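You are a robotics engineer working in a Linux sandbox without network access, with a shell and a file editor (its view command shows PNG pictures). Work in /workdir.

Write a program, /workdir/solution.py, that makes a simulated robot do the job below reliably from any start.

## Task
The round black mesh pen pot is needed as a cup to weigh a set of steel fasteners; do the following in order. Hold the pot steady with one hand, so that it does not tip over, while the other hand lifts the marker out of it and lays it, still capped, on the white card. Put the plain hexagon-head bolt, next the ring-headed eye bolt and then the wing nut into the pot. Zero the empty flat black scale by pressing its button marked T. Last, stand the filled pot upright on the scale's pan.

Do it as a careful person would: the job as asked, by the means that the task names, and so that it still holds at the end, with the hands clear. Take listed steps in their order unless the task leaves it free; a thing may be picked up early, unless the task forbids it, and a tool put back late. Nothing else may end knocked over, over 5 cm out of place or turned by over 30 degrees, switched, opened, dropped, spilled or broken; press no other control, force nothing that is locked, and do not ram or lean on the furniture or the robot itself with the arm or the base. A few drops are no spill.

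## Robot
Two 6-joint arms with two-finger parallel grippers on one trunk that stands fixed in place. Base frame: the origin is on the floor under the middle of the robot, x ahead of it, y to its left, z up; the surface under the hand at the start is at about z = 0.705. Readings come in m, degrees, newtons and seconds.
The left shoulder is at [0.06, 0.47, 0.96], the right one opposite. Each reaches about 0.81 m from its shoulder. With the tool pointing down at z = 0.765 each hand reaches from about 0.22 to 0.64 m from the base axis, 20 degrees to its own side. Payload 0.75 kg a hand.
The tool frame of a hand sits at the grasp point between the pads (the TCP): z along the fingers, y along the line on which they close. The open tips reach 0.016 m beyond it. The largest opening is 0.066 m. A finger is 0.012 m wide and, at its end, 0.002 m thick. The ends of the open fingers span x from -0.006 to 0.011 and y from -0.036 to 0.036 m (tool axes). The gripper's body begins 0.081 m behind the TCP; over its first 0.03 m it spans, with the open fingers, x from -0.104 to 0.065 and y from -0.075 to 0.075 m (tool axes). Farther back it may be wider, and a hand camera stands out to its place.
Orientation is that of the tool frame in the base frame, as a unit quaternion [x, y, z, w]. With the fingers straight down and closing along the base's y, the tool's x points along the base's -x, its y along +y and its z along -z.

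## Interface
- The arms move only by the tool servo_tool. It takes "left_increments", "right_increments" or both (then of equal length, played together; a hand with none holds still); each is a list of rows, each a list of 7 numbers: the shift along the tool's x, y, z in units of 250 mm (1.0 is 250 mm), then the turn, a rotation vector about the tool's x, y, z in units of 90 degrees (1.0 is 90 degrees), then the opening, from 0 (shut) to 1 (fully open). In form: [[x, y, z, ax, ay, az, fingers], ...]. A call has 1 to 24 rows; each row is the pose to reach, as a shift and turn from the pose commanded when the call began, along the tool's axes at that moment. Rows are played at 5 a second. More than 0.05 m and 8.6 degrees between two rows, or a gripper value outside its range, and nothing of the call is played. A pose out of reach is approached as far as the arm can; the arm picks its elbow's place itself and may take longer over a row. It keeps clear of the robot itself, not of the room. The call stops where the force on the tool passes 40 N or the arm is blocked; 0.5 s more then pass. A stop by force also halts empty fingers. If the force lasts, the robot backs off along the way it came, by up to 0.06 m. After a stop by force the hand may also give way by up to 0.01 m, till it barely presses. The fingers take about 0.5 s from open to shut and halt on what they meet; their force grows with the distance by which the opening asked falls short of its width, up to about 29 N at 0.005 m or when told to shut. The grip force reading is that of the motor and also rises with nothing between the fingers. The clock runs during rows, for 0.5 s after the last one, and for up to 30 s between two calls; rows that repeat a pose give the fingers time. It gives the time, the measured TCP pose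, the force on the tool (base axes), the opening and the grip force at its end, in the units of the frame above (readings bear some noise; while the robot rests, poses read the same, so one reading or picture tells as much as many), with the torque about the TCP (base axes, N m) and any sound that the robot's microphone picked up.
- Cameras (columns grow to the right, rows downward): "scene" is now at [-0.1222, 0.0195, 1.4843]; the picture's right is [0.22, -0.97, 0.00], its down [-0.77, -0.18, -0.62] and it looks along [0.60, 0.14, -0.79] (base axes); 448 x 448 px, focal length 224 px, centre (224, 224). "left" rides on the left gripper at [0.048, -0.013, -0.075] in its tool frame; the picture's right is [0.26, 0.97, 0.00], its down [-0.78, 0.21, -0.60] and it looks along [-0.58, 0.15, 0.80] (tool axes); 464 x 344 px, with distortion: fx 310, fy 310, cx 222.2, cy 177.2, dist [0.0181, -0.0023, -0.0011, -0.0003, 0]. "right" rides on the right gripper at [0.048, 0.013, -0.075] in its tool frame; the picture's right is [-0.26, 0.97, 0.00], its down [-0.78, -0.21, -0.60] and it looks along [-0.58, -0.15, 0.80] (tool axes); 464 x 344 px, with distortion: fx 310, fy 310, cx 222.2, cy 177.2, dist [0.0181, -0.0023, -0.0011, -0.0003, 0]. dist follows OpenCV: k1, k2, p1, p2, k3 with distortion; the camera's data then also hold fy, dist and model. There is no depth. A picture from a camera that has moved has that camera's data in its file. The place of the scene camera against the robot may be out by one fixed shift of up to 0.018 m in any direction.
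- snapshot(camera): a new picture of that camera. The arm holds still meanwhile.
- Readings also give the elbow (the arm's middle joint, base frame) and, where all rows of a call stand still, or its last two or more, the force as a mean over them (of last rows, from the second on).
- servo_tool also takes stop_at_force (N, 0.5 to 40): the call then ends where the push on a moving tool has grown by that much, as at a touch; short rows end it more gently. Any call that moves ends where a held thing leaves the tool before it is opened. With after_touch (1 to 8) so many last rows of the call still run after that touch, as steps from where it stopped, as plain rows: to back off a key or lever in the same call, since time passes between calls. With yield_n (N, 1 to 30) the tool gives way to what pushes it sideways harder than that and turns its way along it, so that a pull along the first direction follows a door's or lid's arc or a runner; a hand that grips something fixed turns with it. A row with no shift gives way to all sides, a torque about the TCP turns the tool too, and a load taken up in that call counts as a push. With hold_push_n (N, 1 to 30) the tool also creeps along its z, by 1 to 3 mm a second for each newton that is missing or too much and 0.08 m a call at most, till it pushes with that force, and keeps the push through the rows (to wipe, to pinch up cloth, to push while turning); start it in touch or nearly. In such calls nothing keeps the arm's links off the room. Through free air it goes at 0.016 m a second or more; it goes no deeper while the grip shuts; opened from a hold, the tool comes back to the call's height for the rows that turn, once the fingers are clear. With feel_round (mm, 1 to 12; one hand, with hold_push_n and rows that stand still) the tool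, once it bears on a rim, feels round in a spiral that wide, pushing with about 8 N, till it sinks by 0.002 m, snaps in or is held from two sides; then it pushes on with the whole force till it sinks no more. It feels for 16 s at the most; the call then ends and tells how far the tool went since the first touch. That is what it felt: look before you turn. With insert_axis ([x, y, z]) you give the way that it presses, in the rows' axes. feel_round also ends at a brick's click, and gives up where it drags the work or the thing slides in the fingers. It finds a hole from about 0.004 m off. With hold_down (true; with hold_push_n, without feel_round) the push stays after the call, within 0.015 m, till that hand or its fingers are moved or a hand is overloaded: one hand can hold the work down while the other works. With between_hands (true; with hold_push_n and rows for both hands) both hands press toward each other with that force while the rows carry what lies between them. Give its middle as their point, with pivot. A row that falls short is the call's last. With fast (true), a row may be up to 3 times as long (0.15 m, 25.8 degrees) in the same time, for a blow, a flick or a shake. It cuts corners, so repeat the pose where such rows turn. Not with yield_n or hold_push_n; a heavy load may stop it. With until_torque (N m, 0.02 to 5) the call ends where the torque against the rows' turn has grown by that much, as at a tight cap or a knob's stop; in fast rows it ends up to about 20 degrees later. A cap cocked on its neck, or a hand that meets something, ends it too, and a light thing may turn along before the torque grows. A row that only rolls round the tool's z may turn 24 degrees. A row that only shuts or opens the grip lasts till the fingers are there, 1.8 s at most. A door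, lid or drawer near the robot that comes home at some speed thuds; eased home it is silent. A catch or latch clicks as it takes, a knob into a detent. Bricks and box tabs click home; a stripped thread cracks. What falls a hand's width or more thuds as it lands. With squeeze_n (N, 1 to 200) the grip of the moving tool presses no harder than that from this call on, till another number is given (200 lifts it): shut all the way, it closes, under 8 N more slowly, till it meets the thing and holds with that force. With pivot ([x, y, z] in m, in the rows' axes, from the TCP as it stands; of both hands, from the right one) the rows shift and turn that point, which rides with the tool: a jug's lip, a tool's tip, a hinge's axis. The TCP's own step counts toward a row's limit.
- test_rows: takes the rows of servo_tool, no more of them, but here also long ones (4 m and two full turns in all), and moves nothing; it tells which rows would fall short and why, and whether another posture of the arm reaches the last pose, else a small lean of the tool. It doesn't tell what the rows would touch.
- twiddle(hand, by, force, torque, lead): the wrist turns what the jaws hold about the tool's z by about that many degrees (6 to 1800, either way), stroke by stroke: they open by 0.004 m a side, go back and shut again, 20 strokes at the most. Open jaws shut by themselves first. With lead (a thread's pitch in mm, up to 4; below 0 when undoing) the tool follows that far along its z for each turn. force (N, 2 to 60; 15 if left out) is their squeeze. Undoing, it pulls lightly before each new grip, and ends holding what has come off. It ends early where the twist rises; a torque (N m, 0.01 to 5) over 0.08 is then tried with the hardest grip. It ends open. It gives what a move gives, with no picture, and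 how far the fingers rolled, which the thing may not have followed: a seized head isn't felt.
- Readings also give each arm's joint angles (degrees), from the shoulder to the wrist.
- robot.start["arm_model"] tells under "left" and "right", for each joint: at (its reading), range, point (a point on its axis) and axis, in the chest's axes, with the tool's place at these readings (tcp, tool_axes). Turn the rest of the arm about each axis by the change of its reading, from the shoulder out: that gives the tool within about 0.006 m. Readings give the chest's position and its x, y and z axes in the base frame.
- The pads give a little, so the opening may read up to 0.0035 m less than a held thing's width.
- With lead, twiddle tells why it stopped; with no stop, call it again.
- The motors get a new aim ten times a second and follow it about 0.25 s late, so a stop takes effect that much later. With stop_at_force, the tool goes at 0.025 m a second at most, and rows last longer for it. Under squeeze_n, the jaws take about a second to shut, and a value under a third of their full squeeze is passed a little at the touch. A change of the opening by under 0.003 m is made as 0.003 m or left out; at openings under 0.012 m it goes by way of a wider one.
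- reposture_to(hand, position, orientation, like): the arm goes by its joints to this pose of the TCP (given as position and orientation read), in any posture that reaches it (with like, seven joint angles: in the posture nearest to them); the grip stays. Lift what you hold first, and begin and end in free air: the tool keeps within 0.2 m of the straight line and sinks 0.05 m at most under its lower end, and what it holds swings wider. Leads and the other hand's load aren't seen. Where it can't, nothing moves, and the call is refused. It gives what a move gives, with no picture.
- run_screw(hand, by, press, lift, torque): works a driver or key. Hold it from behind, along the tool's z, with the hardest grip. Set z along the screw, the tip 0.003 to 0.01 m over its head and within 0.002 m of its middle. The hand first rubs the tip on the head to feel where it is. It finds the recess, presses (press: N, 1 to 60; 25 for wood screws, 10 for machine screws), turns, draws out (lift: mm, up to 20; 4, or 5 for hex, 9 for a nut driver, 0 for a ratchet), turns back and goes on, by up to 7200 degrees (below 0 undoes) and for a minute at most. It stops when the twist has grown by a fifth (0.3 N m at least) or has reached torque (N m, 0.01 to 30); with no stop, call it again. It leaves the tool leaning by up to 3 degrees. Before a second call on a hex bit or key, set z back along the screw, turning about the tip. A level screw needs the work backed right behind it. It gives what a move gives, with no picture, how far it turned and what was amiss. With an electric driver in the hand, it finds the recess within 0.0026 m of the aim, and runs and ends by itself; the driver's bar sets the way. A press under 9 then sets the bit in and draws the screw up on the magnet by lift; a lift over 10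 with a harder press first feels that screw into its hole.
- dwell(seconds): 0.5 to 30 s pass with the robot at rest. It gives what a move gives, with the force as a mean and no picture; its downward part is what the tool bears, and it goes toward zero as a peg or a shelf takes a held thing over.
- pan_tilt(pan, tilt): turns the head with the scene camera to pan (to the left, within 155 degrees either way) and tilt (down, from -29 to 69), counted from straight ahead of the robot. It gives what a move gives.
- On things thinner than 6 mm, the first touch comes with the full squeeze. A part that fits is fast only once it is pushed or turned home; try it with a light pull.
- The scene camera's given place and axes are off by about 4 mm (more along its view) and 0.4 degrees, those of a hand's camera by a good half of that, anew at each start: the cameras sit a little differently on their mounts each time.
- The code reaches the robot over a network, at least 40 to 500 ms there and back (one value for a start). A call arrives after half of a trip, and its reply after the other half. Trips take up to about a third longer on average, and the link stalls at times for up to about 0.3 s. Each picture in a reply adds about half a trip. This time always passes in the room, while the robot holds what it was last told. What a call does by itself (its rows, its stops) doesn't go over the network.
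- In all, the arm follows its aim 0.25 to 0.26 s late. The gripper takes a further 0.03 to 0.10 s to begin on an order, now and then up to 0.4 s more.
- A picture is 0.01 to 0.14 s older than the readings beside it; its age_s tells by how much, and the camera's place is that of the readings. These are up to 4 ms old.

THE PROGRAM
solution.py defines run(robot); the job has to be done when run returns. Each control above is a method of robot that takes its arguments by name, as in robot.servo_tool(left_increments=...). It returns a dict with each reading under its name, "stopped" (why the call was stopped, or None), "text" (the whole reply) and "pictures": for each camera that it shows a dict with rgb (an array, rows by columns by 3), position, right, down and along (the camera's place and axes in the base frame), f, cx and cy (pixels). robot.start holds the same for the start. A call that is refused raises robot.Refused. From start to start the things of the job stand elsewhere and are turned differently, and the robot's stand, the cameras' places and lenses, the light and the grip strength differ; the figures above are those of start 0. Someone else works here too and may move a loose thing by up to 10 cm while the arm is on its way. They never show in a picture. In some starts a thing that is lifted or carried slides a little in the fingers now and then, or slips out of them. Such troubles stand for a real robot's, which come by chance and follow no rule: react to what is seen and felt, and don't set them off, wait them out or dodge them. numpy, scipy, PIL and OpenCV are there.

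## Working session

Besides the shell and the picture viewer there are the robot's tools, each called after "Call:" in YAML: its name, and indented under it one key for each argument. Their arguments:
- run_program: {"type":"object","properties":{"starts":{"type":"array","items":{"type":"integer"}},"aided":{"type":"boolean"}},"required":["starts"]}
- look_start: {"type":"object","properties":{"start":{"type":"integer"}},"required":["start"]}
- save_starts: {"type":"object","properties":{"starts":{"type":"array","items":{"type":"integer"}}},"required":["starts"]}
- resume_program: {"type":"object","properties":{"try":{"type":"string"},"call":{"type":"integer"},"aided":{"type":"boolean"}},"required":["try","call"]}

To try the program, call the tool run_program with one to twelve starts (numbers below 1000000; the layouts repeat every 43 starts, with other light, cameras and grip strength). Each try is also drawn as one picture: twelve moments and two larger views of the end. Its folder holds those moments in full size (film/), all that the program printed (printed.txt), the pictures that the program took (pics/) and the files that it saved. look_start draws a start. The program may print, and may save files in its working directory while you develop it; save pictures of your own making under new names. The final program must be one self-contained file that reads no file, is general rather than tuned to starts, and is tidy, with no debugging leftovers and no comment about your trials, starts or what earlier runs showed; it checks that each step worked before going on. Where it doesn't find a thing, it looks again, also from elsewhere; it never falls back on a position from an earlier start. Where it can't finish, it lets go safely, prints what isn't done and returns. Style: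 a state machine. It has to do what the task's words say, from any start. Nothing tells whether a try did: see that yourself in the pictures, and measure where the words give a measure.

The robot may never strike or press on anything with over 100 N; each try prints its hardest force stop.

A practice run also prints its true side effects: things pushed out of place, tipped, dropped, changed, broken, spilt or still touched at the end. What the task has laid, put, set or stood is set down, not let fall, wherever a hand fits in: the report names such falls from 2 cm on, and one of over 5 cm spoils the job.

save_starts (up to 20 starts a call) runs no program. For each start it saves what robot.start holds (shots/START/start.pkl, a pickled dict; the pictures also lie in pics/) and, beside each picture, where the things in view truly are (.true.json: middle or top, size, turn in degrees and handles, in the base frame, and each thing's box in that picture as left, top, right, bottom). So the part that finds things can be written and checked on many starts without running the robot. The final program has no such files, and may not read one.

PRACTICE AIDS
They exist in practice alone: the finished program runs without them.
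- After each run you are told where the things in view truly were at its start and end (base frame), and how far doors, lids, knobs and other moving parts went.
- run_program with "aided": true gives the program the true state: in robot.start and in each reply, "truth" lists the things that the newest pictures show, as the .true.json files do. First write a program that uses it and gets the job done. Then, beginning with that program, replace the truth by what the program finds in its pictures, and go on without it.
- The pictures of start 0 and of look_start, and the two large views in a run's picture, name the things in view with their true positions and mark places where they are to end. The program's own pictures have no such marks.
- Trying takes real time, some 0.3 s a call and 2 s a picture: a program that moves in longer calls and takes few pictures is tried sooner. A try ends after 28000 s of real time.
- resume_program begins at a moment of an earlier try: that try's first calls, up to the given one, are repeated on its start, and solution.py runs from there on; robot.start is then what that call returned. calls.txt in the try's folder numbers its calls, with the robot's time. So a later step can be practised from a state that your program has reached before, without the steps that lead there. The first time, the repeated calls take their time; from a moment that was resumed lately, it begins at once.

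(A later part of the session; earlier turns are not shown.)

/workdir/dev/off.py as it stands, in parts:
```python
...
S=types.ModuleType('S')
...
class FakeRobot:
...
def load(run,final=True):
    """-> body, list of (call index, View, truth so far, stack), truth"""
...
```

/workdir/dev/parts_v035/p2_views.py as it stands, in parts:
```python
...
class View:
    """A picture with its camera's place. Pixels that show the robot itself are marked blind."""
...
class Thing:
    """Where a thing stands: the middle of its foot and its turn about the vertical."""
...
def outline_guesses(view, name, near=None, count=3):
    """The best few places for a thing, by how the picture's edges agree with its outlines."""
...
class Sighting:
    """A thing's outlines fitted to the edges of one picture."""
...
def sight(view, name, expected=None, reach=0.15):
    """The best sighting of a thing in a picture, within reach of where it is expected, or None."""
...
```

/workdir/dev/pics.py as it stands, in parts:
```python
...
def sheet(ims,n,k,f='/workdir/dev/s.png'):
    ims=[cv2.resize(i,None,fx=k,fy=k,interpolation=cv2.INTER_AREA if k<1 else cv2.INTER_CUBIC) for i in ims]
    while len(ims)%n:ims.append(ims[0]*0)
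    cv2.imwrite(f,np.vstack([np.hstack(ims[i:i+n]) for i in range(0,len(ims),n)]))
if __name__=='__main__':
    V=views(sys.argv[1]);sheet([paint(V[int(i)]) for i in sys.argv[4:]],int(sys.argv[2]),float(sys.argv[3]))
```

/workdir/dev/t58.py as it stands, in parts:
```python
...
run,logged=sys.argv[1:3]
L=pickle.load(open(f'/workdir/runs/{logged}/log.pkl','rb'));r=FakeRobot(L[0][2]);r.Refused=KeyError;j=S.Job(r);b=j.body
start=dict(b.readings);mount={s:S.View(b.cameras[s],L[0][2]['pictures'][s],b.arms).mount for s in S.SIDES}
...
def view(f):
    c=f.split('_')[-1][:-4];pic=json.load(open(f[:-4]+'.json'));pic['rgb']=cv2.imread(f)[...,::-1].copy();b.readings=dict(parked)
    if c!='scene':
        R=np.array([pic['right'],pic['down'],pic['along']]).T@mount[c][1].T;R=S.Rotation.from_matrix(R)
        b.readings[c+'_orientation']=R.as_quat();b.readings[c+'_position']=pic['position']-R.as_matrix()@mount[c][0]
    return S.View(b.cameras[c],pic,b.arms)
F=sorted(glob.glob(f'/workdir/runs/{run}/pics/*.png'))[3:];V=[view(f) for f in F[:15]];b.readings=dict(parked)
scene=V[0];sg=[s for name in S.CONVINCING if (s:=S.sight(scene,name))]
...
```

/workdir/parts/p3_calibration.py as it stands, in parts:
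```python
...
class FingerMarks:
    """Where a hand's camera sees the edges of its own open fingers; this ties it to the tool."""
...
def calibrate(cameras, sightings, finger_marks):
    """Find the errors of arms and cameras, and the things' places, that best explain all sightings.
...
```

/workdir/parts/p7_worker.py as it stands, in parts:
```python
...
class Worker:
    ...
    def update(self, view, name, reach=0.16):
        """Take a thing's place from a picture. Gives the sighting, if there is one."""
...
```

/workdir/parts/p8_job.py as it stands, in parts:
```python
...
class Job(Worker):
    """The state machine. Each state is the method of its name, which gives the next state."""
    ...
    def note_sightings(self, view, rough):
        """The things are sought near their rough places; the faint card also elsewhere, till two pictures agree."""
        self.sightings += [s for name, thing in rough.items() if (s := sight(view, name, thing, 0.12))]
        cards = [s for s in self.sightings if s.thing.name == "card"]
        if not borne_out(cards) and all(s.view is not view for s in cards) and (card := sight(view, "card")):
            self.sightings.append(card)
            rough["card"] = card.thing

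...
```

View /workdir/runs/039_start408/film.png

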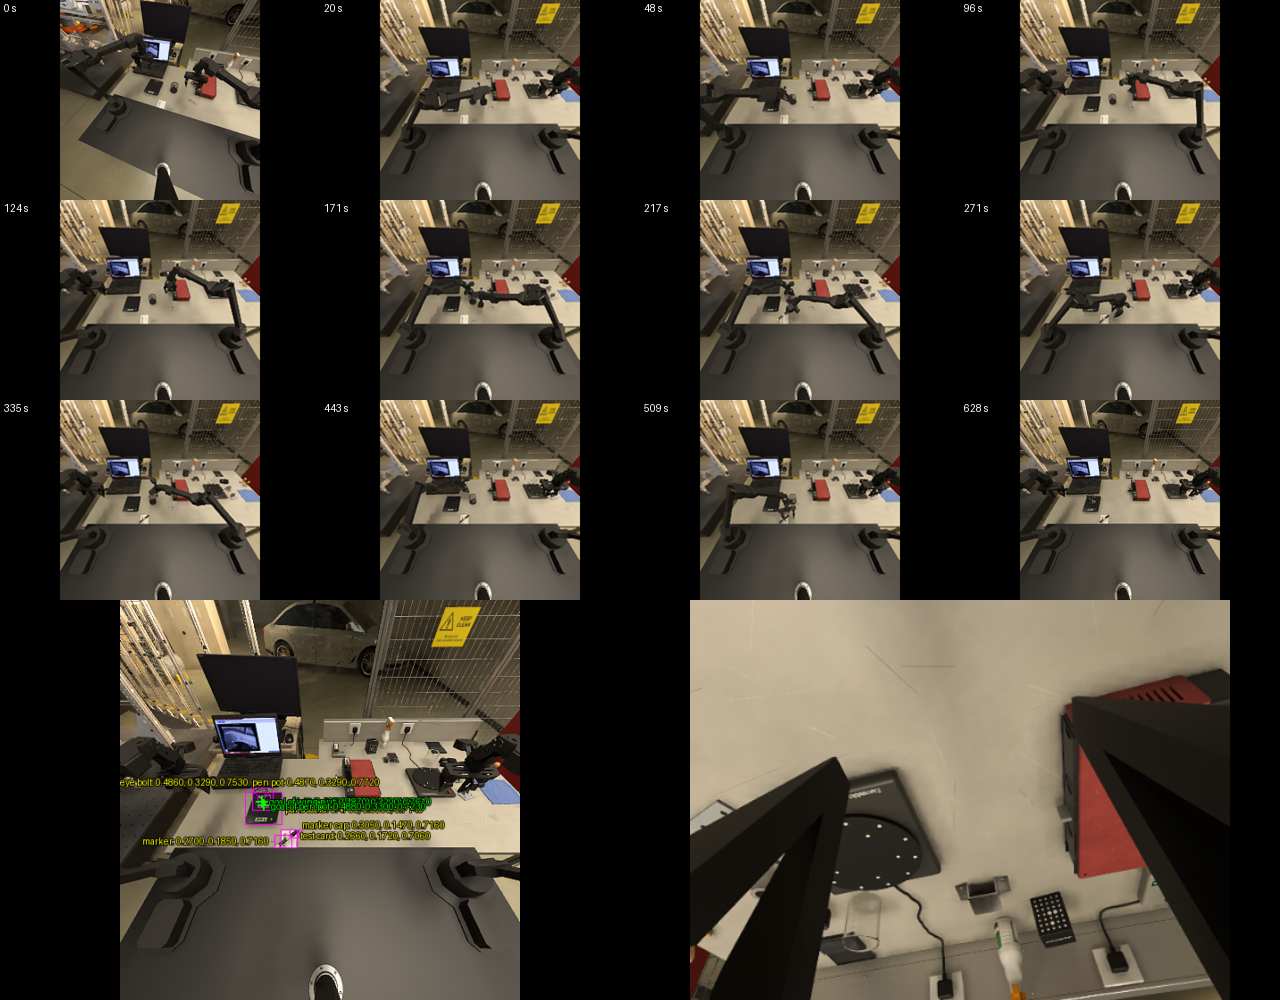

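Call:
run_program:
  starts: [415,416,417,418,419,420,421,422,423,424,425,426]

```text
start 415: the program ran to its end; ended at 619 s after 276 calls; force stops 0; side effects: none; picture: runs/040_start415/film.png
truly, at the start (base frame, m): pen pot middle [0.495, 0.071, 0.754], turned -45.0 degrees; test card middle [0.262, -0.005, 0.706], turned -35.0 degrees; bolt middle [0.531, -0.135, 0.714], turned -122.0 degrees; eye bolt middle [0.545, -0.028, 0.709], turned 111.0 degrees; wing nut middle [0.581, 0.113, 0.715], turned 159.0 degrees; parts scale pan top [0.324, 0.225, 0.723], turned -45.0 degrees; marker cap middle [0.473, 0.049, 0.816], turned -135.0 degrees; parts scale middle [0.311, 0.212, 0.714], turned -45.0 degrees; scanner power key middle [0.713, -0.08, 0.775], slid to -0.0 (shut 0.0, open 0.002); laptop enter key middle [0.483, 0.496, 0.738], slid to -0.0 (shut 0.0, open 0.002)
truly, at the end (base frame, m): pen pot middle [0.326, 0.223, 0.772], turned -44.0 degrees; marker middle [0.249, -0.012, 0.716], turned -120.0 degrees; test card middle [0.26, -0.006, 0.706], turned -35.0 degrees; bolt middle [0.316, 0.227, 0.735], turned 93.0 degrees; eye bolt middle [0.327, 0.224, 0.762], turned -76.0 degrees; wing nut middle [0.35, 0.231, 0.738], turned -106.0 degrees; parts scale tare button middle [0.289, 0.112, 0.724], slid to -0.0 (shut 0.0, open 0.002); parts scale pan top [0.324, 0.225, 0.723], turned -45.0 degrees; laptop space key middle [0.355, 0.561, 0.738], slid to -0.0 (shut 0.0, open 0.002); laptop middle [0.386, 0.553, 0.725], turned -42.0 degrees; laptop enter key middle [0.483, 0.496, 0.738], slid to -0.0 (shut 0.0, open 0.002); laptop lid middle [0.533, 0.671, 0.872], turned to 110.2 degrees (shut 0.0, open 110.0);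 parts scale middle [0.311, 0.212, 0.714], turned -45.0 degrees
truly, parts that move: scanner power key slides from 0 (shut) to 2 (open) mm: -0 at the start, -0 to -0 on the way, -0 at the end; laptop enter key slides from 0 (shut) to 2 (open) mm: -0 at the start, -0 to -0 on the way, -0 at the end; laptop space key slides from 0 (shut) to 2 (open) mm: -0 at the start, -0 to -0 on the way, -0 at the end; laptop lid turns from 0 (shut) to 110 (open) degrees: 110.2 at the start, 110.2 to 110.2 on the way, 110.2 at the end; parts scale tare button slides from 0 (shut) to 2 (open) mm: -0 at the start, -0 to 2 on the way, -0 at the end; scanner scan key slides from 0 (shut) to 2 (open) mm: -0 at the start, -0 to -0 on the way, -0 at the end; battery latch turns from 0 (shut) to 90 (open) degrees: 0 at the start, 0 to 0 on the way, 0 at the end; laptop power key slides from 0 (shut) to 2 (open) mm: -0 at the start, -0 to -0 on the way, -0 at the end
The job is done.

start 416: the program ran to its end; ended at 507 s after 229 calls; force stops 0; side effects: none; picture: runs/040_start416/film.png
truly, at the start (base frame, m): pen pot middle [0.5, 0.05, 0.754], turned -90.0 degrees; test card middle [0.299, -0.013, 0.706], turned -35.0 degrees; bolt middle [0.409, -0.201, 0.714], turned 1.0 degrees; eye bolt middle [0.433, -0.116, 0.709], turned -139.0 degrees; wing nut middle [0.674, 0.158, 0.715], turned 167.0 degrees; parts scale tare button middle [0.384, 0.225, 0.724], slid to -0.0 (shut 0.0, open 0.002); parts scale pan top [0.488, 0.28, 0.723], turned -90.0 degrees; scanner power key middle [0.548, -0.211, 0.775], slid to -0.0 (shut 0.0, open 0.002); scanner scan key middle [0.588, -0.211, 0.775], slid to -0.0 (shut 0.0, open 0.002); parts scale middle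 [0.47, 0.28, 0.714], turned -90.0 degrees; red scanner panel middle [0.67, -0.251, 0.755], turned -90.0 degrees
truly, at the end (base frame, m): pen pot middle [0.491, 0.281, 0.772], turned -90.0 degrees; marker middle [0.295, -0.008, 0.716], turned 55.0 degrees; test card middle [0.3, -0.011, 0.706], turned -35.0 degrees; bolt middle [0.485, 0.296, 0.735], turned 33.0 degrees; eye bolt middle [0.496, 0.289, 0.762], turned 59.0 degrees; wing nut middle [0.502, 0.269, 0.733], turned 51.0 degrees; parts scale tare button middle [0.384, 0.225, 0.724], slid to -0.0 (shut 0.0, open 0.002); parts scale pan top [0.488, 0.28, 0.723], turned -90.0 degrees; parts scale middle [0.47, 0.28, 0.714], turned -90.0 degrees
truly, parts that move: parts scale tare button slides from 0 (shut) to 2 (open) mm: -0 at the start, -0 to 2 on the way, -0 at the end; scanner power key slides from 0 (shut) to 2 (open) mm: -0 at the start, -0 to -0 on the way, -0 at the end; scanner scan key slides from 0 (shut) to 2 (open) mm: -0 at the start, -0 to -0 on the way, -0 at the end; laptop space key slides from 0 (shut) to 2 (open) mm: -0 at the start, -0 to -0 on the way, -0 at the end; laptop lid turns from 0 (shut) to 110 (open) degrees: 110.2 at the start, 110.2 to 110.2 on the way, 110.2 at the end; battery latch turns from 0 (shut) to 90 (open) degrees: 0 at the start, 0 to 0 on the way, 0 at the end
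The job is done.

start 417: the program ran to its end; ended at 600 s after 237 calls; force stops 0; side effects: none; picture: runs/040_start417/film.png
truly, at the start (base frame, m): pen pot middle [0.45, -0.05, 0.754], turned -90.0 degrees; marker middle [0.439, -0.05, 0.768], turned -180.0 degrees; test card middle [0.348, -0.009, 0.706], turned -95.0 degrees; bolt middle [0.271, -0.036, 0.714], turned 92.0 degrees; eye bolt middle [0.384, -0.284, 0.709], turned -59.0 degrees; wing nut middle [0.471, 0.042, 0.715], turned -32.0 degrees; parts scale tare button middle [0.334, 0.125, 0.724], slid to -0.0 (shut 0.0, open 0.002); parts scale pan top [0.438, 0.18, 0.723], turned -90.0 degrees; marker cap middle [0.419, -0.05, 0.816], turned -180.0 degrees; parts scale middle [0.42, 0.18, 0.714], turned -90.0 degrees; scanner power key middle [0.498, -0.311, 0.775], slid to -0.0 (shut 0.0, open 0.002)
truly, at the end (base frame, m): pen pot middle [0.44, 0.178, 0.772], turned -102.0 degrees; marker middle [0.35, -0.015, 0.716], turned -4.0 degrees; test card middle [0.349, -0.01, 0.706], turned -95.0 degrees; bolt middle [0.449, 0.185, 0.733], turned -36.0 degrees; eye bolt middle [0.439, 0.177, 0.753], turned -10.0 degrees; wing nut middle [0.432, 0.152, 0.738], turned 169.0 degrees; parts scale tare button middle [0.334, 0.125, 0.724], slid to -0.0 (shut 0.0, open 0.002); parts scale pan top [0.438, 0.18, 0.723], turned -90.0 degrees; lens shutter middle [0.607, -0.476, 0.742], slid to 0.0 (shut 0.0, open 0.034); parts scale middle [0.42, 0.18, 0.714], turned -90.0 degrees; red scanner panel middle [0.62, -0.351, 0.755], turned -90.0 degrees
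truly, parts that move: parts scale tare button slides from 0 (shut) to 2 (open) mm: -0 at the start, -0 to 2 on the way, -0 at the end; scanner power key slides from 0 (shut) to 2 (open) mm: -0 at the start, -0 to -0 on the way, -0 at the end; scanner scan key slides from 0 (shut) to 2 (open) mm: -0 at the start, -0 to -0 on the way, -0 at the end; laptop space key slides from 0 (shut) to 2 (open) mm: -0 at the start, -0 to -0 on the way, -0 at the end; battery latch turns from 0 (shut) to 90 (open) degrees: 0 at the start, 0 to 0 on the way, 0 at the end; laptop lid turns from 0 (shut) to 110 (open) degrees: 110.2 at the start, 110.2 to 110.2 on the way, 110.2 at the end; laptop enter key slides from 0 (shut) to 2 (open) mm: -0 at the start, -0 to -0 on the way, -0 at the end; lens shutter slides from 0 (shut) to 34 (open) mm: 0 at the start, 0 to 0 on the way, 0 at the end
INSERT_FASTENER: the pot is not seen in its place
The job is done.

start 418: the program ran to its end; ended at 530 s after 226 calls; force stops 0; side effects: none; picture: runs/040_start418/film.png
truly, at the start (base frame, m): pen pot middle [0.5, 0.1, 0.754], turned -90.0 degrees; marker middle [0.489, 0.1, 0.768], turned -180.0 degrees; test card middle [0.328, 0.176, 0.706], turned 12.0 degrees; bolt middle [0.44, 0.0, 0.714], turned 157.0 degrees; eye bolt middle [0.366, -0.105, 0.709], turned -35.0 degrees; wing nut middle [0.55, 0.203, 0.715], turned -167.0 degrees; parts scale pan top [0.488, 0.33, 0.723], turned -90.0 degrees; marker cap middle [0.469, 0.1, 0.816], turned -180.0 degrees; parts scale middle [0.47, 0.33, 0.714], turned -90.0 degrees; scanner power key middle [0.548, -0.161, 0.775], slid to -0.0 (shut 0.0, open 0.002); scanner scan key middle [0.588, -0.161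, 0.775], slid to -0.0 (shut 0.0, open 0.002)
truly, at the end (base frame, m): pen pot middle [0.489, 0.327, 0.772], turned -80.0 degrees; marker middle [0.336, 0.168, 0.716], turned -56.0 degrees; test card middle [0.327, 0.174, 0.706], turned 11.0 degrees; parts scale tare button middle [0.384, 0.275, 0.724], slid to -0.0 (shut 0.0, open 0.002); parts scale middle [0.47, 0.33, 0.714], turned -90.0 degrees; marker cap middle [0.293, 0.14, 0.717], turned -56.0 degrees
truly, parts that move: scanner power key slides from 0 (shut) to 2 (open) mm: -0 at the start, -0 to -0 on the way, -0 at the end; scanner scan key slides from 0 (shut) to 2 (open) mm: -0 at the start, -0 to -0 on the way, -0 at the end; parts scale tare button slides from 0 (shut) to 2 (open) mm: -0 at the start, -0 to 2 on the way, -0 at the end; battery latch turns from 0 (shut) to 90 (open) degrees: 0 at the start, 0 to 0 on the way, 0 at the end; laptop space key slides from 0 (shut) to 2 (open) mm: -0 at the start, -0 to -0 on the way, -0 at the end; laptop enter key slides from 0 (shut) to 2 (open) mm: -0 at the start, -0 to -0 on the way, -0 at the end; laptop escape key slides from 0 (shut) to 2 (open) mm: -0 at the start, -0 to -0 on the way, -0 at the end; laptop lid turns from 0 (shut) to 110 (open) degrees: 110.2 at the start, 110.2 to 110.2 on the way, 110.2 at the end
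The job is done.

start 419: the program ran to its end; ended at 560 s after 267 calls; force stops 0; side effects: none; picture: runs/040_start419/film.png
truly, at the start (base frame, m): pen pot middle [0.495, 0.071, 0.754], turned -45.0 degrees; marker middle [0.487, 0.063, 0.768], turned -135.0 degrees; test card middle [0.32, -0.107, 0.706], turned 128.0 degrees; bolt middle [0.552, -0.139, 0.714], turned 150.0 degrees; eye bolt middle [0.461, -0.059, 0.709], turned 19.0 degrees; wing nut middle [0.479, 0.25, 0.715], turned -166.0 degrees; parts scale pan top [0.324, 0.225, 0.723], turned -45.0 degrees; parts scale middle [0.311, 0.212, 0.714], turned -45.0 degrees; scanner power key middle [0.713, -0.08, 0.775], slid to -0.0 (shut 0.0, open 0.002)
truly, at the end (base frame, m): pen pot middle [0.323, 0.224, 0.772], turned -42.0 degrees; marker middle [0.316, -0.103, 0.716], turned -139.0 degrees; test card middle [0.322, -0.105, 0.706], turned 127.0 degrees; bolt middle [0.329, 0.237, 0.733], turned -18.0 degrees; eye bolt middle [0.329, 0.228, 0.761], turned 13.0 degrees; wing nut middle [0.295, 0.214, 0.738], turned 120.0 degrees; parts scale tare button middle [0.289, 0.112, 0.724], slid to -0.0 (shut 0.0, open 0.002); parts scale pan top [0.324, 0.225, 0.723], turned -45.0 degrees; laptop space key middle [0.355, 0.561, 0.738], slid to -0.0 (shut 0.0, open 0.002); laptop middle [0.386, 0.553, 0.725], turned -42.0 degrees; laptop lid middle [0.533, 0.671, 0.872], turned to 110.2 degrees (shut 0.0, open 110.0); parts scale middle [0.311, 0.212, 0.714], turned -45.0 degrees
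truly, parts that move: scanner power key slides from 0 (shut) to 2 (open) mm: -0 at the start, -0 to -0 on the way, -0 at the end; laptop space key slides from 0 (shut) to 2 (open) mm: -0 at the start, -0 to -0 on the way, -0 at the end; laptop enter key slides from 0 (shut) to 2 (open) mm: -0 at the start, -0 to -0 on the way, -0 at the end; laptop lid turns from 0 (shut) to 110 (open) degrees: 110.2 at the start, 110.2 to 110.2 on the way, 110.2 at the end; parts scale tare button slides from 0 (shut) to 2 (open) mm: -0 at the start, -0 to 2 on the way, -0 at the end; scanner scan key slides from 0 (shut) to 2 (open) mm: -0 at the start, -0 to -0 on the way, -0 at the end; battery latch turns from 0 (shut) to 90 (open) degrees: 0 at the start, 0 to 0 on the way, 0 at the end; laptop power key slides from 0 (shut) to 2 (open) mm: -0 at the start, -0 to -0 on the way, -0 at the end
TAKE_MARKER: the marker is not where it was
PICK_FASTENER: neither hand can bring the bolt to the pot
INSERT_FASTENER: the pot is not seen in its place
The job is done.

start 420: the program ran to its end; ended at 607 s after 277 calls; force stops 0; side effects: none; picture: runs/040_start420/film.png
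truly, at the start (base frame, m): pen pot middle [0.45, 0.05, 0.754], turned -90.0 degrees; marker middle [0.439, 0.05, 0.768], turned -180.0 degrees; test card middle [0.255, 0.103, 0.706], turned -123.0 degrees; eye bolt middle [0.484, -0.049, 0.709], turned 62.0 degrees; parts scale pan top [0.438, 0.28, 0.723], turned -90.0 degrees; marker cap middle [0.419, 0.05, 0.816], turned -180.0 degrees; scanner power key middle [0.498, -0.211, 0.775], slid to -0.0 (shut 0.0, open 0.002); parts scale middle [0.42, 0.28, 0.714], turned -90.0 degrees; scanner scan key middle [0.538, -0.211, 0.775], slid to -0.0 (shut 0.0, open 0.002); battery latch middle [0.705, -0.206, 0.811], turned to 0.0 degrees (shut 0.0, open 90.0); red scanner panel middle [0.62, -0.251, 0.755], turned -90.0 degrees; laptop enter key middle [0.742, 0.36, 0.738], slid to -0.0 (shut 0.0, open 0.002); battery pack middle [0.725, -0.206, 0.789], turned -90.0 degrees
truly, at the end (base frame, m): pen pot middle [0.436, 0.281, 0.772], turned -102.0 degrees; marker middle [0.255, 0.095, 0.716], turned -30.0 degrees; test card middle [0.257, 0.102, 0.706], turned -122.0 degrees; parts scale tare button middle [0.334, 0.225, 0.724], slid to -0.0 (shut 0.0, open 0.002); parts scale middle [0.42, 0.28, 0.714], turned -90.0 degrees; scanner power key middle [0.498, -0.211, 0.775], slid to -0.0 (shut 0.0, open 0.002); lens shutter middle [0.607, -0.376, 0.742], slid to 0.0 (shut 0.0, open 0.034); marker cap middle [0.28, 0.14, 0.716], turned -30.0 degrees
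truly, parts that move: scanner power key slides from 0 (shut) to 2 (open) mm: -0 at the start, -0 to -0 on the way, -0 at the end; scanner scan key slides from 0 (shut) to 2 (open) mm: -0 at the start, -0 to -0 on the way, -0 at the end; battery latch turns from 0 (shut) to 90 (open) degrees: 0 at the start, 0 to 0 on the way, 0 at the end; laptop enter key slides from 0 (shut) to 2 (open) mm: -0 at the start, -0 to -0 on the way, -0 at the end; parts scale tare button slides from 0 (shut) to 2 (open) mm: -0 at the start, -0 to 2 on the way, -0 at the end; laptop space key slides from 0 (shut) to 2 (open) mm: -0 at the start, -0 to -0 on the way, -0 at the end; laptop lid turns from 0 (shut) to 110 (open) degrees: 110.2 at the start, 110.2 to 110.2 on the way, 110.2 at the end; lens shutter slides from 0 (shut) to 34 (open) mm: 0 at the start, 0 to 0 on the way, 0 at the end
PICK_FASTENER: the eye bolt is not seen in its place
The job is done.

start 421: the program ran to its end; ended at 583 s after 264 calls; force stops 0; side effects: none; picture: runs/040_start421/film.png
truly, at the start (base frame, m): pen pot middle [0.4, 0.0, 0.754], turned -90.0 degrees; marker middle [0.389, 0.0, 0.768], turned -180.0 degrees; test card middle [0.249, 0.018, 0.706], turned 74.0 degrees; bolt middle [0.343, -0.145, 0.714], turned 49.0 degrees; eye bolt middle [0.449, -0.115, 0.709], turned -154.0 degrees; wing nut middle [0.62, 0.089, 0.715], turned 165.0 degrees; parts scale pan top [0.388, 0.23, 0.723], turned -90.0 degrees; marker cap middle [0.369, 0.0, 0.816], turned -180.0 degrees; parts scale middle [0.37, 0.23, 0.714], turned -90.0 degrees; scanner power key middle [0.448, -0.261, 0.775], slid to -0.0 (shut 0.0, open 0.002); scanner scan key middle [0.488, -0.261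, 0.775], slid to -0.0 (shut 0.0, open 0.002)
truly, at the end (base frame, m): pen pot middle [0.385, 0.228, 0.772], turned -86.0 degrees; marker middle [0.244, 0.013, 0.716], turned -30.0 degrees; test card middle [0.248, 0.015, 0.706], turned 73.0 degrees; eye bolt middle [0.394, 0.226, 0.763], turned -31.0 degrees; parts scale tare button middle [0.284, 0.175, 0.724], slid to -0.0 (shut 0.0, open 0.002); scanner power key middle [0.448, -0.261, 0.775], slid to -0.0 (shut 0.0, open 0.002); parts scale middle [0.37, 0.23, 0.714], turned -90.0 degrees; lens shutter middle [0.557, -0.426, 0.742], slid to 0.0 (shut 0.0, open 0.034); red scanner panel middle [0.57, -0.301, 0.755], turned -90.0 degrees
truly, parts that move: scanner power key slides from 0 (shut) to 2 (open) mm: -0 at the start, -0 to -0 on the way, -0 at the end; scanner scan key slides from 0 (shut) to 2 (open) mm: -0 at the start, -0 to -0 on the way, -0 at the end; laptop space key slides from 0 (shut) to 2 (open) mm: -0 at the start, -0 to -0 on the way, -0 at the end; parts scale tare button slides from 0 (shut) to 2 (open) mm: -0 at the start, -0 to 2 on the way, -0 at the end; laptop lid turns from 0 (shut) to 110 (open) degrees: 110.2 at the start, 110.2 to 110.2 on the way, 110.2 at the end; laptop enter key slides from 0 (shut) to 2 (open) mm: -0 at the start, -0 to -0 on the way, -0 at the end; laptop power key slides from 0 (shut) to 2 (open) mm: -0 at the start, -0 to -0 on the way, -0 at the end; lens shutter slides from 0 (shut) to 34 (open) mm: 0 at the start, 0 to 0 on the way, 0 at the end
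PICK_FASTENER: the eye bolt is not seen in its place
The job is done.

start 422: the program ran to its end; ended at 626 s after 255 calls; force stops 0; side effects: laptop lid was changed; picture: runs/040_start422/film.png
truly, at the start (base frame, m): pen pot middle [0.495, 0.071, 0.754], turned -45.0 degrees; test card middle [0.252, -0.018, 0.706], turned 49.0 degrees; bolt middle [0.429, -0.074, 0.714], turned -174.0 degrees; eye bolt middle [0.524, -0.128, 0.709], turned 27.0 degrees; wing nut middle [0.513, 0.278, 0.715], turned -169.0 degrees; parts scale pan top [0.324, 0.225, 0.723], turned -45.0 degrees; marker cap middle [0.473, 0.049, 0.816], turned -135.0 degrees; parts scale middle [0.311, 0.212, 0.714], turned -45.0 degrees; laptop middle [0.386, 0.553, 0.725], turned -42.0 degrees; laptop space key middle [0.355, 0.561, 0.738], slid to -0.0 (shut 0.0, open 0.002)
truly, at the end (base frame, m): pen pot middle [0.319, 0.223, 0.772], turned -47.0 degrees; marker middle [0.256, -0.012, 0.716], turned 1.0 degrees; test card middle [0.252, -0.018, 0.706], turned 48.0 degrees; bolt middle [0.331, 0.214, 0.755], turned -47.0 degrees; eye bolt middle [0.327, 0.227, 0.762], turned 1.0 degrees; wing nut middle [0.295, 0.225, 0.742], turned -97.0 degrees; parts scale tare button middle [0.289, 0.112, 0.724], slid to -0.0 (shut 0.0, open 0.002); laptop space key middle [0.355, 0.561, 0.738], slid to -0.0 (shut 0.0, open 0.002); laptop middle [0.386, 0.553, 0.725], turned -42.0 degrees; parts scale middle [0.311, 0.212, 0.714], turned -45.0 degrees; laptop lid middle [0.56, 0.701, 0.848], turned to 130.0 degrees (shut 0.0, open 110.0)
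truly, parts that move: laptop space key slides from 0 (shut) to 2 (open) mm: -0 at the start, -0 to -0 on the way, -0 at the end; laptop lid turns from 0 (shut) to 110 (open) degrees: 110.2 at the start, 110.2 to 130 on the way, 130 at the end; laptop enter key slides from 0 (shut) to 2 (open) mm: -0 at the start, -0 to -0 on the way, -0 at the end; laptop power key slides from 0 (shut) to 2 (open) mm: -0 at the start, -0 to -0 on the way, -0 at the end; scanner power key slides from 0 (shut) to 2 (open) mm: -0 at the start, -0 to -0 on the way, -0 at the end; scanner scan key slides from 0 (shut) to 2 (open) mm: -0 at the start, -0 to -0 on the way, -0 at the end; parts scale tare button slides from 0 (shut) to 2 (open) mm: -0 at the start, -0 to 2 on the way, -0 at the end; battery latch turns from 0 (shut) to 90 (open) degrees: 0 at the start, 0 to 0 on the way, 0 at the end
The job is done.

start 423: the program ran to its end; ended at 568 s after 227 calls; force stops 0; side effects: none; picture: runs/040_start423/film.png
truly, at the start (base frame, m): pen pot middle [0.495, 0.071, 0.754], turned -45.0 degrees; marker middle [0.487, 0.063, 0.768], turned -135.0 degrees; test card middle [0.291, -0.056, 0.706], turned 40.0 degrees; bolt middle [0.441, -0.193, 0.714], turned 89.0 degrees; eye bolt middle [0.596, -0.139, 0.709], turned 91.0 degrees; wing nut middle [0.552, 0.164, 0.715], turned -177.0 degrees; parts scale pan top [0.324, 0.225, 0.723], turned -45.0 degrees; marker cap middle [0.473, 0.049, 0.816], turned -135.0 degrees; parts scale middle [0.311, 0.212, 0.714], turned -45.0 degrees; scanner power key middle [0.713, -0.08, 0.775], slid to -0.0 (shut 0.0, open 0.002)
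truly, at the end (base frame, m): pen pot middle [0.324, 0.224, 0.772], turned -44.0 degrees; marker middle [0.29, -0.061, 0.716], turned -77.0 degrees; test card middle [0.29, -0.053, 0.706], turned 40.0 degrees; bolt middle [0.342, 0.232, 0.755], turned 62.0 degrees; eye bolt middle [0.325, 0.221, 0.755], turned 179.0 degrees; wing nut middle [0.317, 0.245, 0.733], turned 17.0 degrees; parts scale tare button middle [0.289, 0.112, 0.724], slid to -0.0 (shut 0.0, open 0.002); parts scale pan top [0.324, 0.225, 0.723], turned -45.0 degrees; laptop space key middle [0.355, 0.561, 0.738], slid to -0.0 (shut 0.0, open 0.002); laptop middle [0.386, 0.553, 0.725], turned -42.0 degrees; laptop lid middle [0.533, 0.671, 0.872], turned to 110.2 degrees (shut 0.0, open 110.0); parts scale middle [0.311, 0.212, 0.714], turned -45.0 degrees
truly, parts that move: scanner power key slides from 0 (shut) to 2 (open) mm: -0 at the start, -0 to -0 on the way, -0 at the end; laptop space key slides from 0 (shut) to 2 (open) mm: -0 at the start, -0 to -0 on the way, -0 at the end; laptop lid turns from 0 (shut) to 110 (open) degrees: 110.2 at the start, 110.2 to 110.2 on the way, 110.2 at the end; parts scale tare button slides from 0 (shut) to 2 (open) mm: -0 at the start, -0 to 2 on the way, -0 at the end; scanner scan key slides from 0 (shut) to 2 (open) mm: -0 at the start, -0 to -0 on the way, -0 at the end; battery latch turns from 0 (shut) to 90 (open) degrees: 0 at the start, 0 to 0 on the way, 0 at the end; laptop enter key slides from 0 (shut) to 2 (open) mm: -0 at the start, -0 to -0 on the way, -0 at the end; laptop power key slides from 0 (shut) to 2 (open) mm: -0 at the start, -0 to -0 on the way, -0 at the end
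The job is done.

start 424: the program ran to its end; ended at 598 s after 253 calls; force stops 0; side effects: none; picture: runs/040_start424/film.png
truly, at the start (base frame, m): pen pot middle [0.4, 0.05, 0.754], turned -90.0 degrees; marker middle [0.389, 0.05, 0.768], turned -180.0 degrees; test card middle [0.276, 0.058, 0.706], turned -123.0 degrees; eye bolt middle [0.338, -0.148, 0.709], turned -72.0 degrees; wing nut middle [0.456, 0.131, 0.715], turned 48.0 degrees; parts scale pan top [0.388, 0.28, 0.723], turned -90.0 degrees; marker cap middle [0.369, 0.05, 0.816], turned -180.0 degrees; scanner power key middle [0.448, -0.211, 0.775], slid to -0.0 (shut 0.0, open 0.002); scanner scan key middle [0.488, -0.211, 0.775], slid to -0.0 (shut 0.0, open 0.002); parts scale middle [0.37, 0.28, 0.714], turned -90.0 degrees; battery latch middle [0.655, -0.206, 0.811], turned to 0.0 degrees (shut 0.0, open 90.0); red scanner panel middle [0.57, -0.251, 0.755], turned -90.0 degrees; battery pack middle [0.675, -0.206, 0.789], turned -90.0 degrees; laptop enter key middle [0.692, 0.36, 0.738], slid to -0.0 (shut 0.0, open 0.002)
truly, at the end (base frame, m): pen pot middle [0.388, 0.277, 0.772], turned -85.0 degrees; marker middle [0.276, 0.052, 0.716], turned -33.0 degrees; test card middle [0.279, 0.056, 0.706], turned -123.0 degrees; eye bolt middle [0.394, 0.28, 0.761], turned 50.0 degrees; parts scale tare button middle [0.284, 0.225, 0.724], slid to -0.0 (shut 0.0, open 0.002); parts scale pan top [0.388, 0.28, 0.723], turned -90.0 degrees; parts scale middle [0.37, 0.28, 0.714], turned -90.0 degrees; scanner power key middle [0.448, -0.211, 0.775], slid to -0.0 (shut 0.0, open 0.002); scanner scan key middle [0.488, -0.211, 0.775], slid to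 -0.0 (shut 0.0, open 0.002); lens shutter middle [0.557, -0.376, 0.742], slid to 0.0 (shut 0.0, open 0.034); red scanner panel middle [0.57, -0.251, 0.755], turned -90.0 degrees
truly, parts that move: scanner power key slides from 0 (shut) to 2 (open) mm: -0 at the start, -0 to -0 on the way, -0 at the end; scanner scan key slides from 0 (shut) to 2 (open) mm: -0 at the start, -0 to -0 on the way, -0 at the end; battery latch turns from 0 (shut) to 90 (open) degrees: 0 at the start, 0 to 0 on the way, 0 at the end; laptop enter key slides from 0 (shut) to 2 (open) mm: -0 at the start, -0 to -0 on the way, -0 at the end; parts scale tare button slides from 0 (shut) to 2 (open) mm: -0 at the start, -0 to 2 on the way, -0 at the end; laptop space key slides from 0 (shut) to 2 (open) mm: -0 at the start, -0 to -0 on the way, -0 at the end; laptop lid turns from 0 (shut) to 110 (open) degrees: 110.2 at the start, 110.2 to 110.2 on the way, 110.2 at the end; laptop power key slides from 0 (shut) to 2 (open) mm: -0 at the start, -0 to -0 on the way, -0 at the end
PICK_FASTENER: the eye bolt is not seen in its place
The job is done.

start 425: the program ran to its end; ended at 544 s after 251 calls; force stops 0; side effects: none; picture: runs/040_start425/film.png
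truly, at the start (base frame, m): pen pot middle [0.45, 0.0, 0.754], turned -90.0 degrees; marker middle [0.439, 0.0, 0.768], turned -180.0 degrees; test card middle [0.287, 0.035, 0.706], turned 152.0 degrees; bolt middle [0.349, -0.179, 0.714], turned 74.0 degrees; eye bolt middle [0.443, -0.132, 0.709], turned -18.0 degrees; parts scale tare button middle [0.334, 0.175, 0.724], slid to -0.0 (shut 0.0, open 0.002); parts scale pan top [0.438, 0.23, 0.723], turned -90.0 degrees; marker cap middle [0.419, 0.0, 0.816], turned -180.0 degrees; scanner power key middle [0.498, -0.261, 0.775], slid to -0.0 (shut 0.0, open 0.002); parts scale middle [0.42, 0.23, 0.714], turned -90.0 degrees; scanner scan key middle [0.538, -0.261, 0.775], slid to -0.0 (shut 0.0, open 0.002)
truly, at the end (base frame, m): pen pot middle [0.441, 0.231, 0.772], turned -78.0 degrees; marker middle [0.287, 0.035, 0.716], turned 33.0 degrees; test card middle [0.286, 0.034, 0.706], turned 152.0 degrees; parts scale pan top [0.438, 0.23, 0.723], turned -90.0 degrees; scanner power key middle [0.498, -0.261, 0.775], slid to -0.0 (shut 0.0, open 0.002); scanner scan key middle [0.538, -0.261, 0.775], slid to -0.0 (shut 0.0, open 0.002); parts scale middle [0.42, 0.23, 0.714], turned -90.0 degrees; lens shutter middle [0.607, -0.426, 0.742], slid to 0.0 (shut 0.0, open 0.034)
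truly, parts that move: parts scale tare button slides from 0 (shut) to 2 (open) mm: -0 at the start, -0 to 2 on the way, -0 at the end; scanner power key slides from 0 (shut) to 2 (open) mm: -0 at the start, -0 to -0 on the way, -0 at the end; scanner scan key slides from 0 (shut) to 2 (open) mm: -0 at the start, -0 to -0 on the way, -0 at the end; laptop enter key slides from 0 (shut) to 2 (open) mm: -0 at the start, -0 to -0 on the way, -0 at the end; laptop space key slides from 0 (shut) to 2 (open) mm: -0 at the start, -0 to -0 on the way, -0 at the end; laptop lid turns from 0 (shut) to 110 (open) degrees: 110.2 at the start, 110.2 to 110.2 on the way, 110.2 at the end; laptop power key slides from 0 (shut) to 2 (open) mm: -0 at the start, -0 to -0 on the way, -0 at the end; battery latch turns from 0 (shut) to 90 (open) degrees: 0 at the start, 0 to 0 on the way, 0 at the end
PICK_FASTENER: the right arm has stopped: stopped in row 6 (right hand): the held thing left the tool; the commanded pose is now the measured one
The job is done.

start 426: the program ran to its end; ended at 607 s after 299 calls; force stops 1, the hardest at 40 N; side effects: none; picture: runs/040_start426/film.png
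truly, at the start (base frame, m): pen pot middle [0.45, 0.05, 0.754], turned -90.0 degrees; marker middle [0.439, 0.05, 0.768], turned -180.0 degrees; test card middle [0.246, 0.032, 0.706], turned -91.0 degrees; bolt middle [0.257, -0.161, 0.714], turned -42.0 degrees; eye bolt middle [0.411, -0.059, 0.709], turned -123.0 degrees; wing nut middle [0.565, 0.116, 0.715], turned -68.0 degrees; parts scale pan top [0.438, 0.28, 0.723], turned -90.0 degrees; marker cap middle [0.419, 0.05, 0.816], turned -180.0 degrees; parts scale middle [0.42, 0.28, 0.714], turned -90.0 degrees; scanner power key middle [0.498, -0.211, 0.775], slid to -0.0 (shut 0.0, open 0.002); scanner scan key middle [0.538, -0.211, 0.775], slid to -0.0 (shut 0.0, open 0.002); battery latch middle [0.705, -0.206, 0.811], turned to 0.0 degrees (shut 0.0, open 90.0)
truly, at the end (base frame, m): pen pot middle [0.436, 0.28, 0.772], turned -98.0 degrees; marker middle [0.246, 0.039, 0.716], turned 16.0 degrees; test card middle [0.247, 0.034, 0.706], turned -90.0 degrees; parts scale middle [0.42, 0.28, 0.714], turned -90.0 degrees; scanner power key middle [0.498, -0.211, 0.775], slid to -0.0 (shut 0.0, open 0.002); scanner scan key middle [0.538, -0.211, 0.775], slid to -0.0 (shut 0.0, open 0.002); lens shutter middle [0.607, -0.376, 0.742], slid to 0.0 (shut 0.0, open 0.034)
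truly, parts that move: scanner power key slides from 0 (shut) to 2 (open) mm: -0 at the start, -0 to -0 on the way, -0 at the end; scanner scan key slides from 0 (shut) to 2 (open) mm: -0 at the start, -0 to -0 on the way, -0 at the end; battery latch turns from 0 (shut) to 90 (open) degrees: 0 at the start, 0 to 0 on the way, 0 at the end; parts scale tare button slides from 0 (shut) to 2 (open) mm: -0 at the start, -0 to 2 on the way, -0 at the end; laptop space key slides from 0 (shut) to 2 (open) mm: -0 at the start, -0 to -0 on the way, -0 at the end; laptop enter key slides from 0 (shut) to 2 (open) mm: -0 at the start, -0 to -0 on the way, -0 at the end; laptop lid turns from 0 (shut) to 110 (open) degrees: 110.2 at the start, 110.2 to 110.2 on the way, 110.2 at the end; lens shutter slides from 0 (shut) to 34 (open) mm: 0 at the start, 0 to 0 on the way, 0 at the end
PICK_FASTENER: the right arm has stopped: stopped in row 6 (right hand): the held thing left the tool; the commanded pose is now the measured one
PICK_FASTENER: the bolt is not seen in its place
WEIGH_POT: the left arm has stopped: stopped in row 3 (left hand): the force on the tool passed its limit at 40 N (the readings are from after the stop); the commanded pose is now the measured one
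The job is done.
```

```bash
cd /workdir/dev
python3 - <<'E'
import glob,json,numpy as np
np.set_printoptions(precision=3,suppress=True)
for f in sorted(glob.glob('/workdir/runs/040_start422/pics/*left.json')):
    j=json.load(open(f));p=np.array(j['position']);a=np.array(j['along']);t=p+a*(.705-p[2])/a[2]
    print(f[-13:-5],p,'aim',t[:2])
E
ls ../runs/040_start422/film; cat raw.py
```

```text
000_left [0.296 0.226 1.097] aim [0.573 0.301]
008_left [0.251 0.438 1.022] aim [0.544 0.444]
012_left [0.369 0.008 1.068] aim [0.447 0.049]
016_left [0.582 0.621 1.023] aim [0.454 0.467]
020_left [0.475 0.704 0.962] aim [0.461 0.362]
024_left [0.482 0.074 1.014] aim [0.463 0.1  ]
030_left [0.114 0.061 1.059] aim [0.213 0.04 ]
033_left [0.468 0.307 1.068] aim [0.436 0.415]
067_left [0.519 0.151 0.88 ] aim [ 0.601 -0.509]
125_left [0.497 0.067 0.978] aim [0.466 0.077]
164_left [0.493 0.07  0.993] aim [0.478 0.104]
201_left [0.492 0.069 0.992] aim [0.476 0.103]
203_left [0.512 0.268 0.913] aim [0.52  0.291]
208_left [0.471 0.256 0.834] aim [0.558 0.301]
224_left [0.445 0.101 0.909] aim [0.622 0.   ]
233_left [0.492 0.07  0.971] aim [0.493 0.108]
235_left [0.482 0.426 1.036] aim [0.504 0.442]
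238_left [0.482 0.608 0.985] aim [0.499 0.385]
242_left [0.412 0.388 1.05 ] aim [0.263 0.226]
247_left [0.247 0.132 0.861] aim [0.348 0.079]
256_left [0.49  0.07  0.992] aim [0.474 0.104]
261_left [0.547 0.115 0.923] aim [0.387 0.102]
277_left [0.373 0.266 0.917] aim [0.217 0.253]
290_left [0.368 0.241 1.038] aim [0.268 0.212]
00_0s.png
01_20s.png
02_60s.png
03_104s.png
04_134s.png
05_184s.png
06_231s.png
07_287s.png
08_341s.png
09_438s.png
10_508s.png
11_626s.png
"""contact sheet of an unlogged run's pictures by call number: raw.py run ncols scale call call ..."""
import sys,glob,cv2,numpy as np
from pics import sheet
d='/workdir/runs/'+sys.argv[1]
calls=[int(l.split()[0]) for l in open(d+'/calls.txt') if 'snapshot' in l]
files=[f for f in sorted(glob.glob(d+'/pics/*.png'),key=lambda f:int(f.split('/')[-1].split('_')[0])) if not f.split('/')[-1].startswith('000_')]
print(len(calls),len(files));M=dict(zip(calls,files));ims=[]
for c in map(int,sys.argv[4:]):
    im=cv2.imread(M[c]);im=((im/255.)**.75*255).astype(np.uint8)
    if im.shape[0]!=344:im=np.pad(im[50:394],((0,0),(8,8),(0,0)))
    cv2.putText(im,'%d %s'%(c,M[c].split('/')[-1]),(5,16),0,.55,(0,255,255),1,cv2.LINE_AA);ims.append(im)
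sheet(ims,int(sys.argv[2]),float(sys.argv[3]))
```

View /workdir/runs/040_start422/film.png

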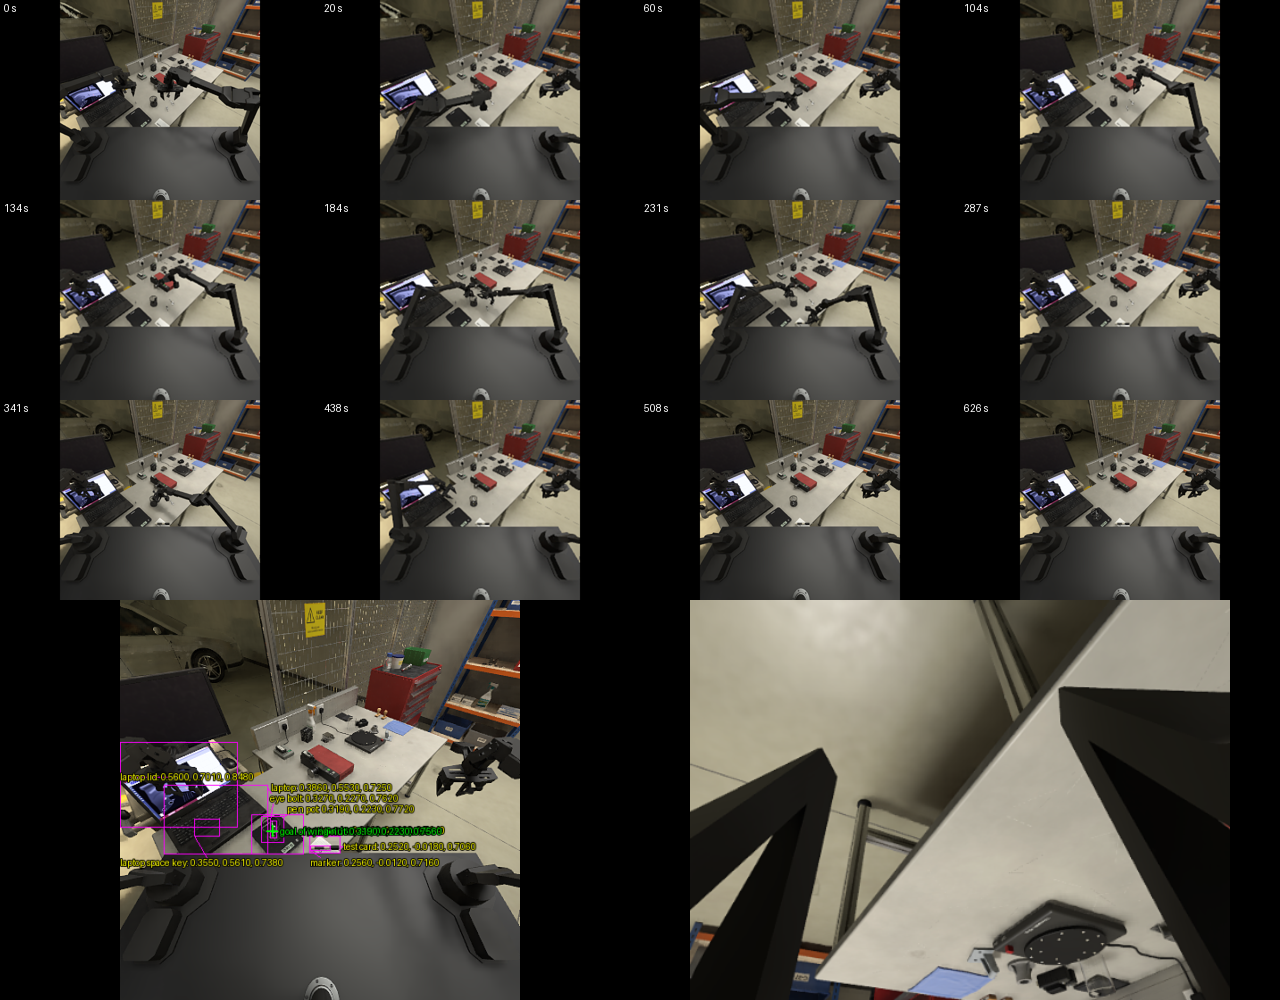

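```bash
cd /workdir/dev; cat > t60.py <<'E'
"""survey of an unlogged run (mounts and parked poses from a logged run of the same layout)"""
from off import *
import pics
run,logged=sys.argv[1:3]
L=pickle.load(open(f'/workdir/runs/{logged}/log.pkl','rb'));r=FakeRobot(L[0][2]);r.Refused=KeyError;j=S.Job(r);b=j.body
mount={s:S.View(b.cameras[s],L[0][2]['pictures'][s],b.arms).mount for s in S.SIDES}
for n,k,rr,x in L[1:]:
    b.readings.update(rr)
    if n=='snapshot':break
parked=dict(b.readings)
def view(f):
    c=f.split('_')[-1][:-4];pic=json.load(open(f[:-4]+'.json'));pic['rgb']=cv2.imread(f)[...,::-1].copy();b.readings=dict(parked)
    if c!='scene':
        R=np.array([pic['right'],pic['down'],pic['along']]).T@mount[c][1].T;R=S.Rotation.from_matrix(R)
        b.readings[c+'_orientation']=R.as_quat();b.readings[c+'_position']=pic['position']-R.as_matrix()@mount[c][0]
    return S.View(b.cameras[c],pic,b.arms)
F=sorted(glob.glob(f'/workdir/runs/{run}/pics/*.png'))[3:];V=[view(f) for f in F[:15]];b.readings=dict(parked)
if __name__=='__main__':
    scene=V[0]
    def show(s):return '%s %s yaw %d shares %s counts %s firm %.0f sup %d conv %d disp %d'%(s.thing.name,s.thing.p[:2],np.degrees(s.thing.yaw),np.round(s.shares,2),s.counts,s.firmness,s.support,s.convincing,s.shows_display)
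    for g in S.outline_guesses(scene,'scale',count=5):
        print('guess',g.p,round(np.degrees(g.yaw)),round(g.score,2))
        for h in(0,np.pi):print('   ',show(S.Sighting(scene,S.Thing('scale',g.p,g.yaw+h))))
    j.sightings+=[s for name in S.CONVINCING if (s:=S.sight(scene,name))]
    rough={name:S.outline_guesses(scene,name)[0] for name in('scale','pot')};rough.update({s.thing.name:s.thing for s in j.sightings})
    for v in V[1:]:j.note_sightings(v,rough)
    things,kept=S.calibrate(b.cameras,j.sightings,{s:S.FingerMarks([v for v in V if v.camera.name==s]) for s in S.SIDES})
    for s in j.sightings:
        if s.thing.name=='scale':print(V.index(s.view),show(s),s in kept)
    print({n:t.p for n,t in things.items()},len(kept))
    ims=[]
    for v in V[:8]:
        im=((v.rgb/255.)**.7*255).astype(np.uint8)[...,::-1].copy()
        for s in j.sightings:
            if s.view is v:
                for u in s.pixels:cv2.circle(im,tuple(np.round(u).astype(int)),1,(0,0,255),-1)
        if im.shape[0]!=344:im=cv2.resize(im[130:302,0:232],None,fx=2,fy=2,interpolation=cv2.INTER_CUBIC)
        ims.append(im)
    pics.sheet(ims,4,.9)
E
python3 t60.py 040_start422 028_start336
```

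```text
guess [ 0.732 -0.024  0.705] 228 0.4
    scale [ 0.73  -0.021] yaw 225 shares [0.62 0.88] counts [28, 35] firm 29 sup 41 conv 0 disp 1
    scale [ 0.709 -0.043] yaw 402 shares [0.69 0.4 ] counts [31, 16] firm 22 sup 9 conv 0 disp 0
guess [0.462 0.42  0.705] 48 0.39
    scale [0.46  0.423] yaw 47 shares [0.69 0.48] counts [31, 19] firm 21 sup 15 conv 0 disp 0
    scale [0.473 0.437] yaw 228 shares [0.93 0.28] counts [42, 11] firm 26 sup 21 conv 1 disp 0
guess [0.612 0.579 0.705] 220 0.39
    scale [0.613 0.577] yaw 219 shares [0.45 0.  ] counts [26, 0] firm 0 sup -46 conv 0 disp 0
    scale [0.617 0.581] yaw 398 shares [0.46 0.4 ] counts [26, 16] firm 11 sup -13 conv 0 disp 0
guess [0.42  0.381 0.705] 48 0.39
    scale [0.42  0.381] yaw 46 shares [0.73 0.42] counts [33, 17] firm 25 sup 15 conv 1 disp 0
    scale [0.407 0.368] yaw 221 shares [0.53 0.6 ] counts [24, 24] firm 19 sup 11 conv 0 disp 0
guess [0.297 0.207 0.705] 228 0.38
    scale [0.297 0.211] yaw 224 shares [1.   0.38] counts [45, 15] firm 26 sup 35 conv 1 disp 0
    scale [0.296 0.211] yaw 405 shares [1.   0.33] counts [45, 2] firm 20 sup 47 conv 1 disp 0
0 scale [0.473 0.437] yaw 228 shares [0.93 0.28] counts [42, 11] firm 26 sup 21 conv 1 disp 0 True
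1 scale [0.431 0.425] yaw 229 shares [0.85 0.7 ] counts [28, 28] firm 25 sup 39 conv 1 disp 0 True
3 scale [0.438 0.39 ] yaw 409 shares [0.71 0.15] counts [42, 6] firm 18 sup -3 conv 1 disp 0 False
4 scale [0.423 0.374] yaw 409 shares [0.91 0.48] counts [41, 19] firm 26 sup 35 conv 1 disp 0 False
7 scale [0.444 0.468] yaw 226 shares [0.76 0.35] counts [38, 13] firm 13 sup 15 conv 1 disp 0 False
{'scale': array([0.481, 0.428, 0.705]), 'pot': array([0.496, 0.071, 0.705]), 'card': array([ 0.253, -0.018,  0.705])} 16
```

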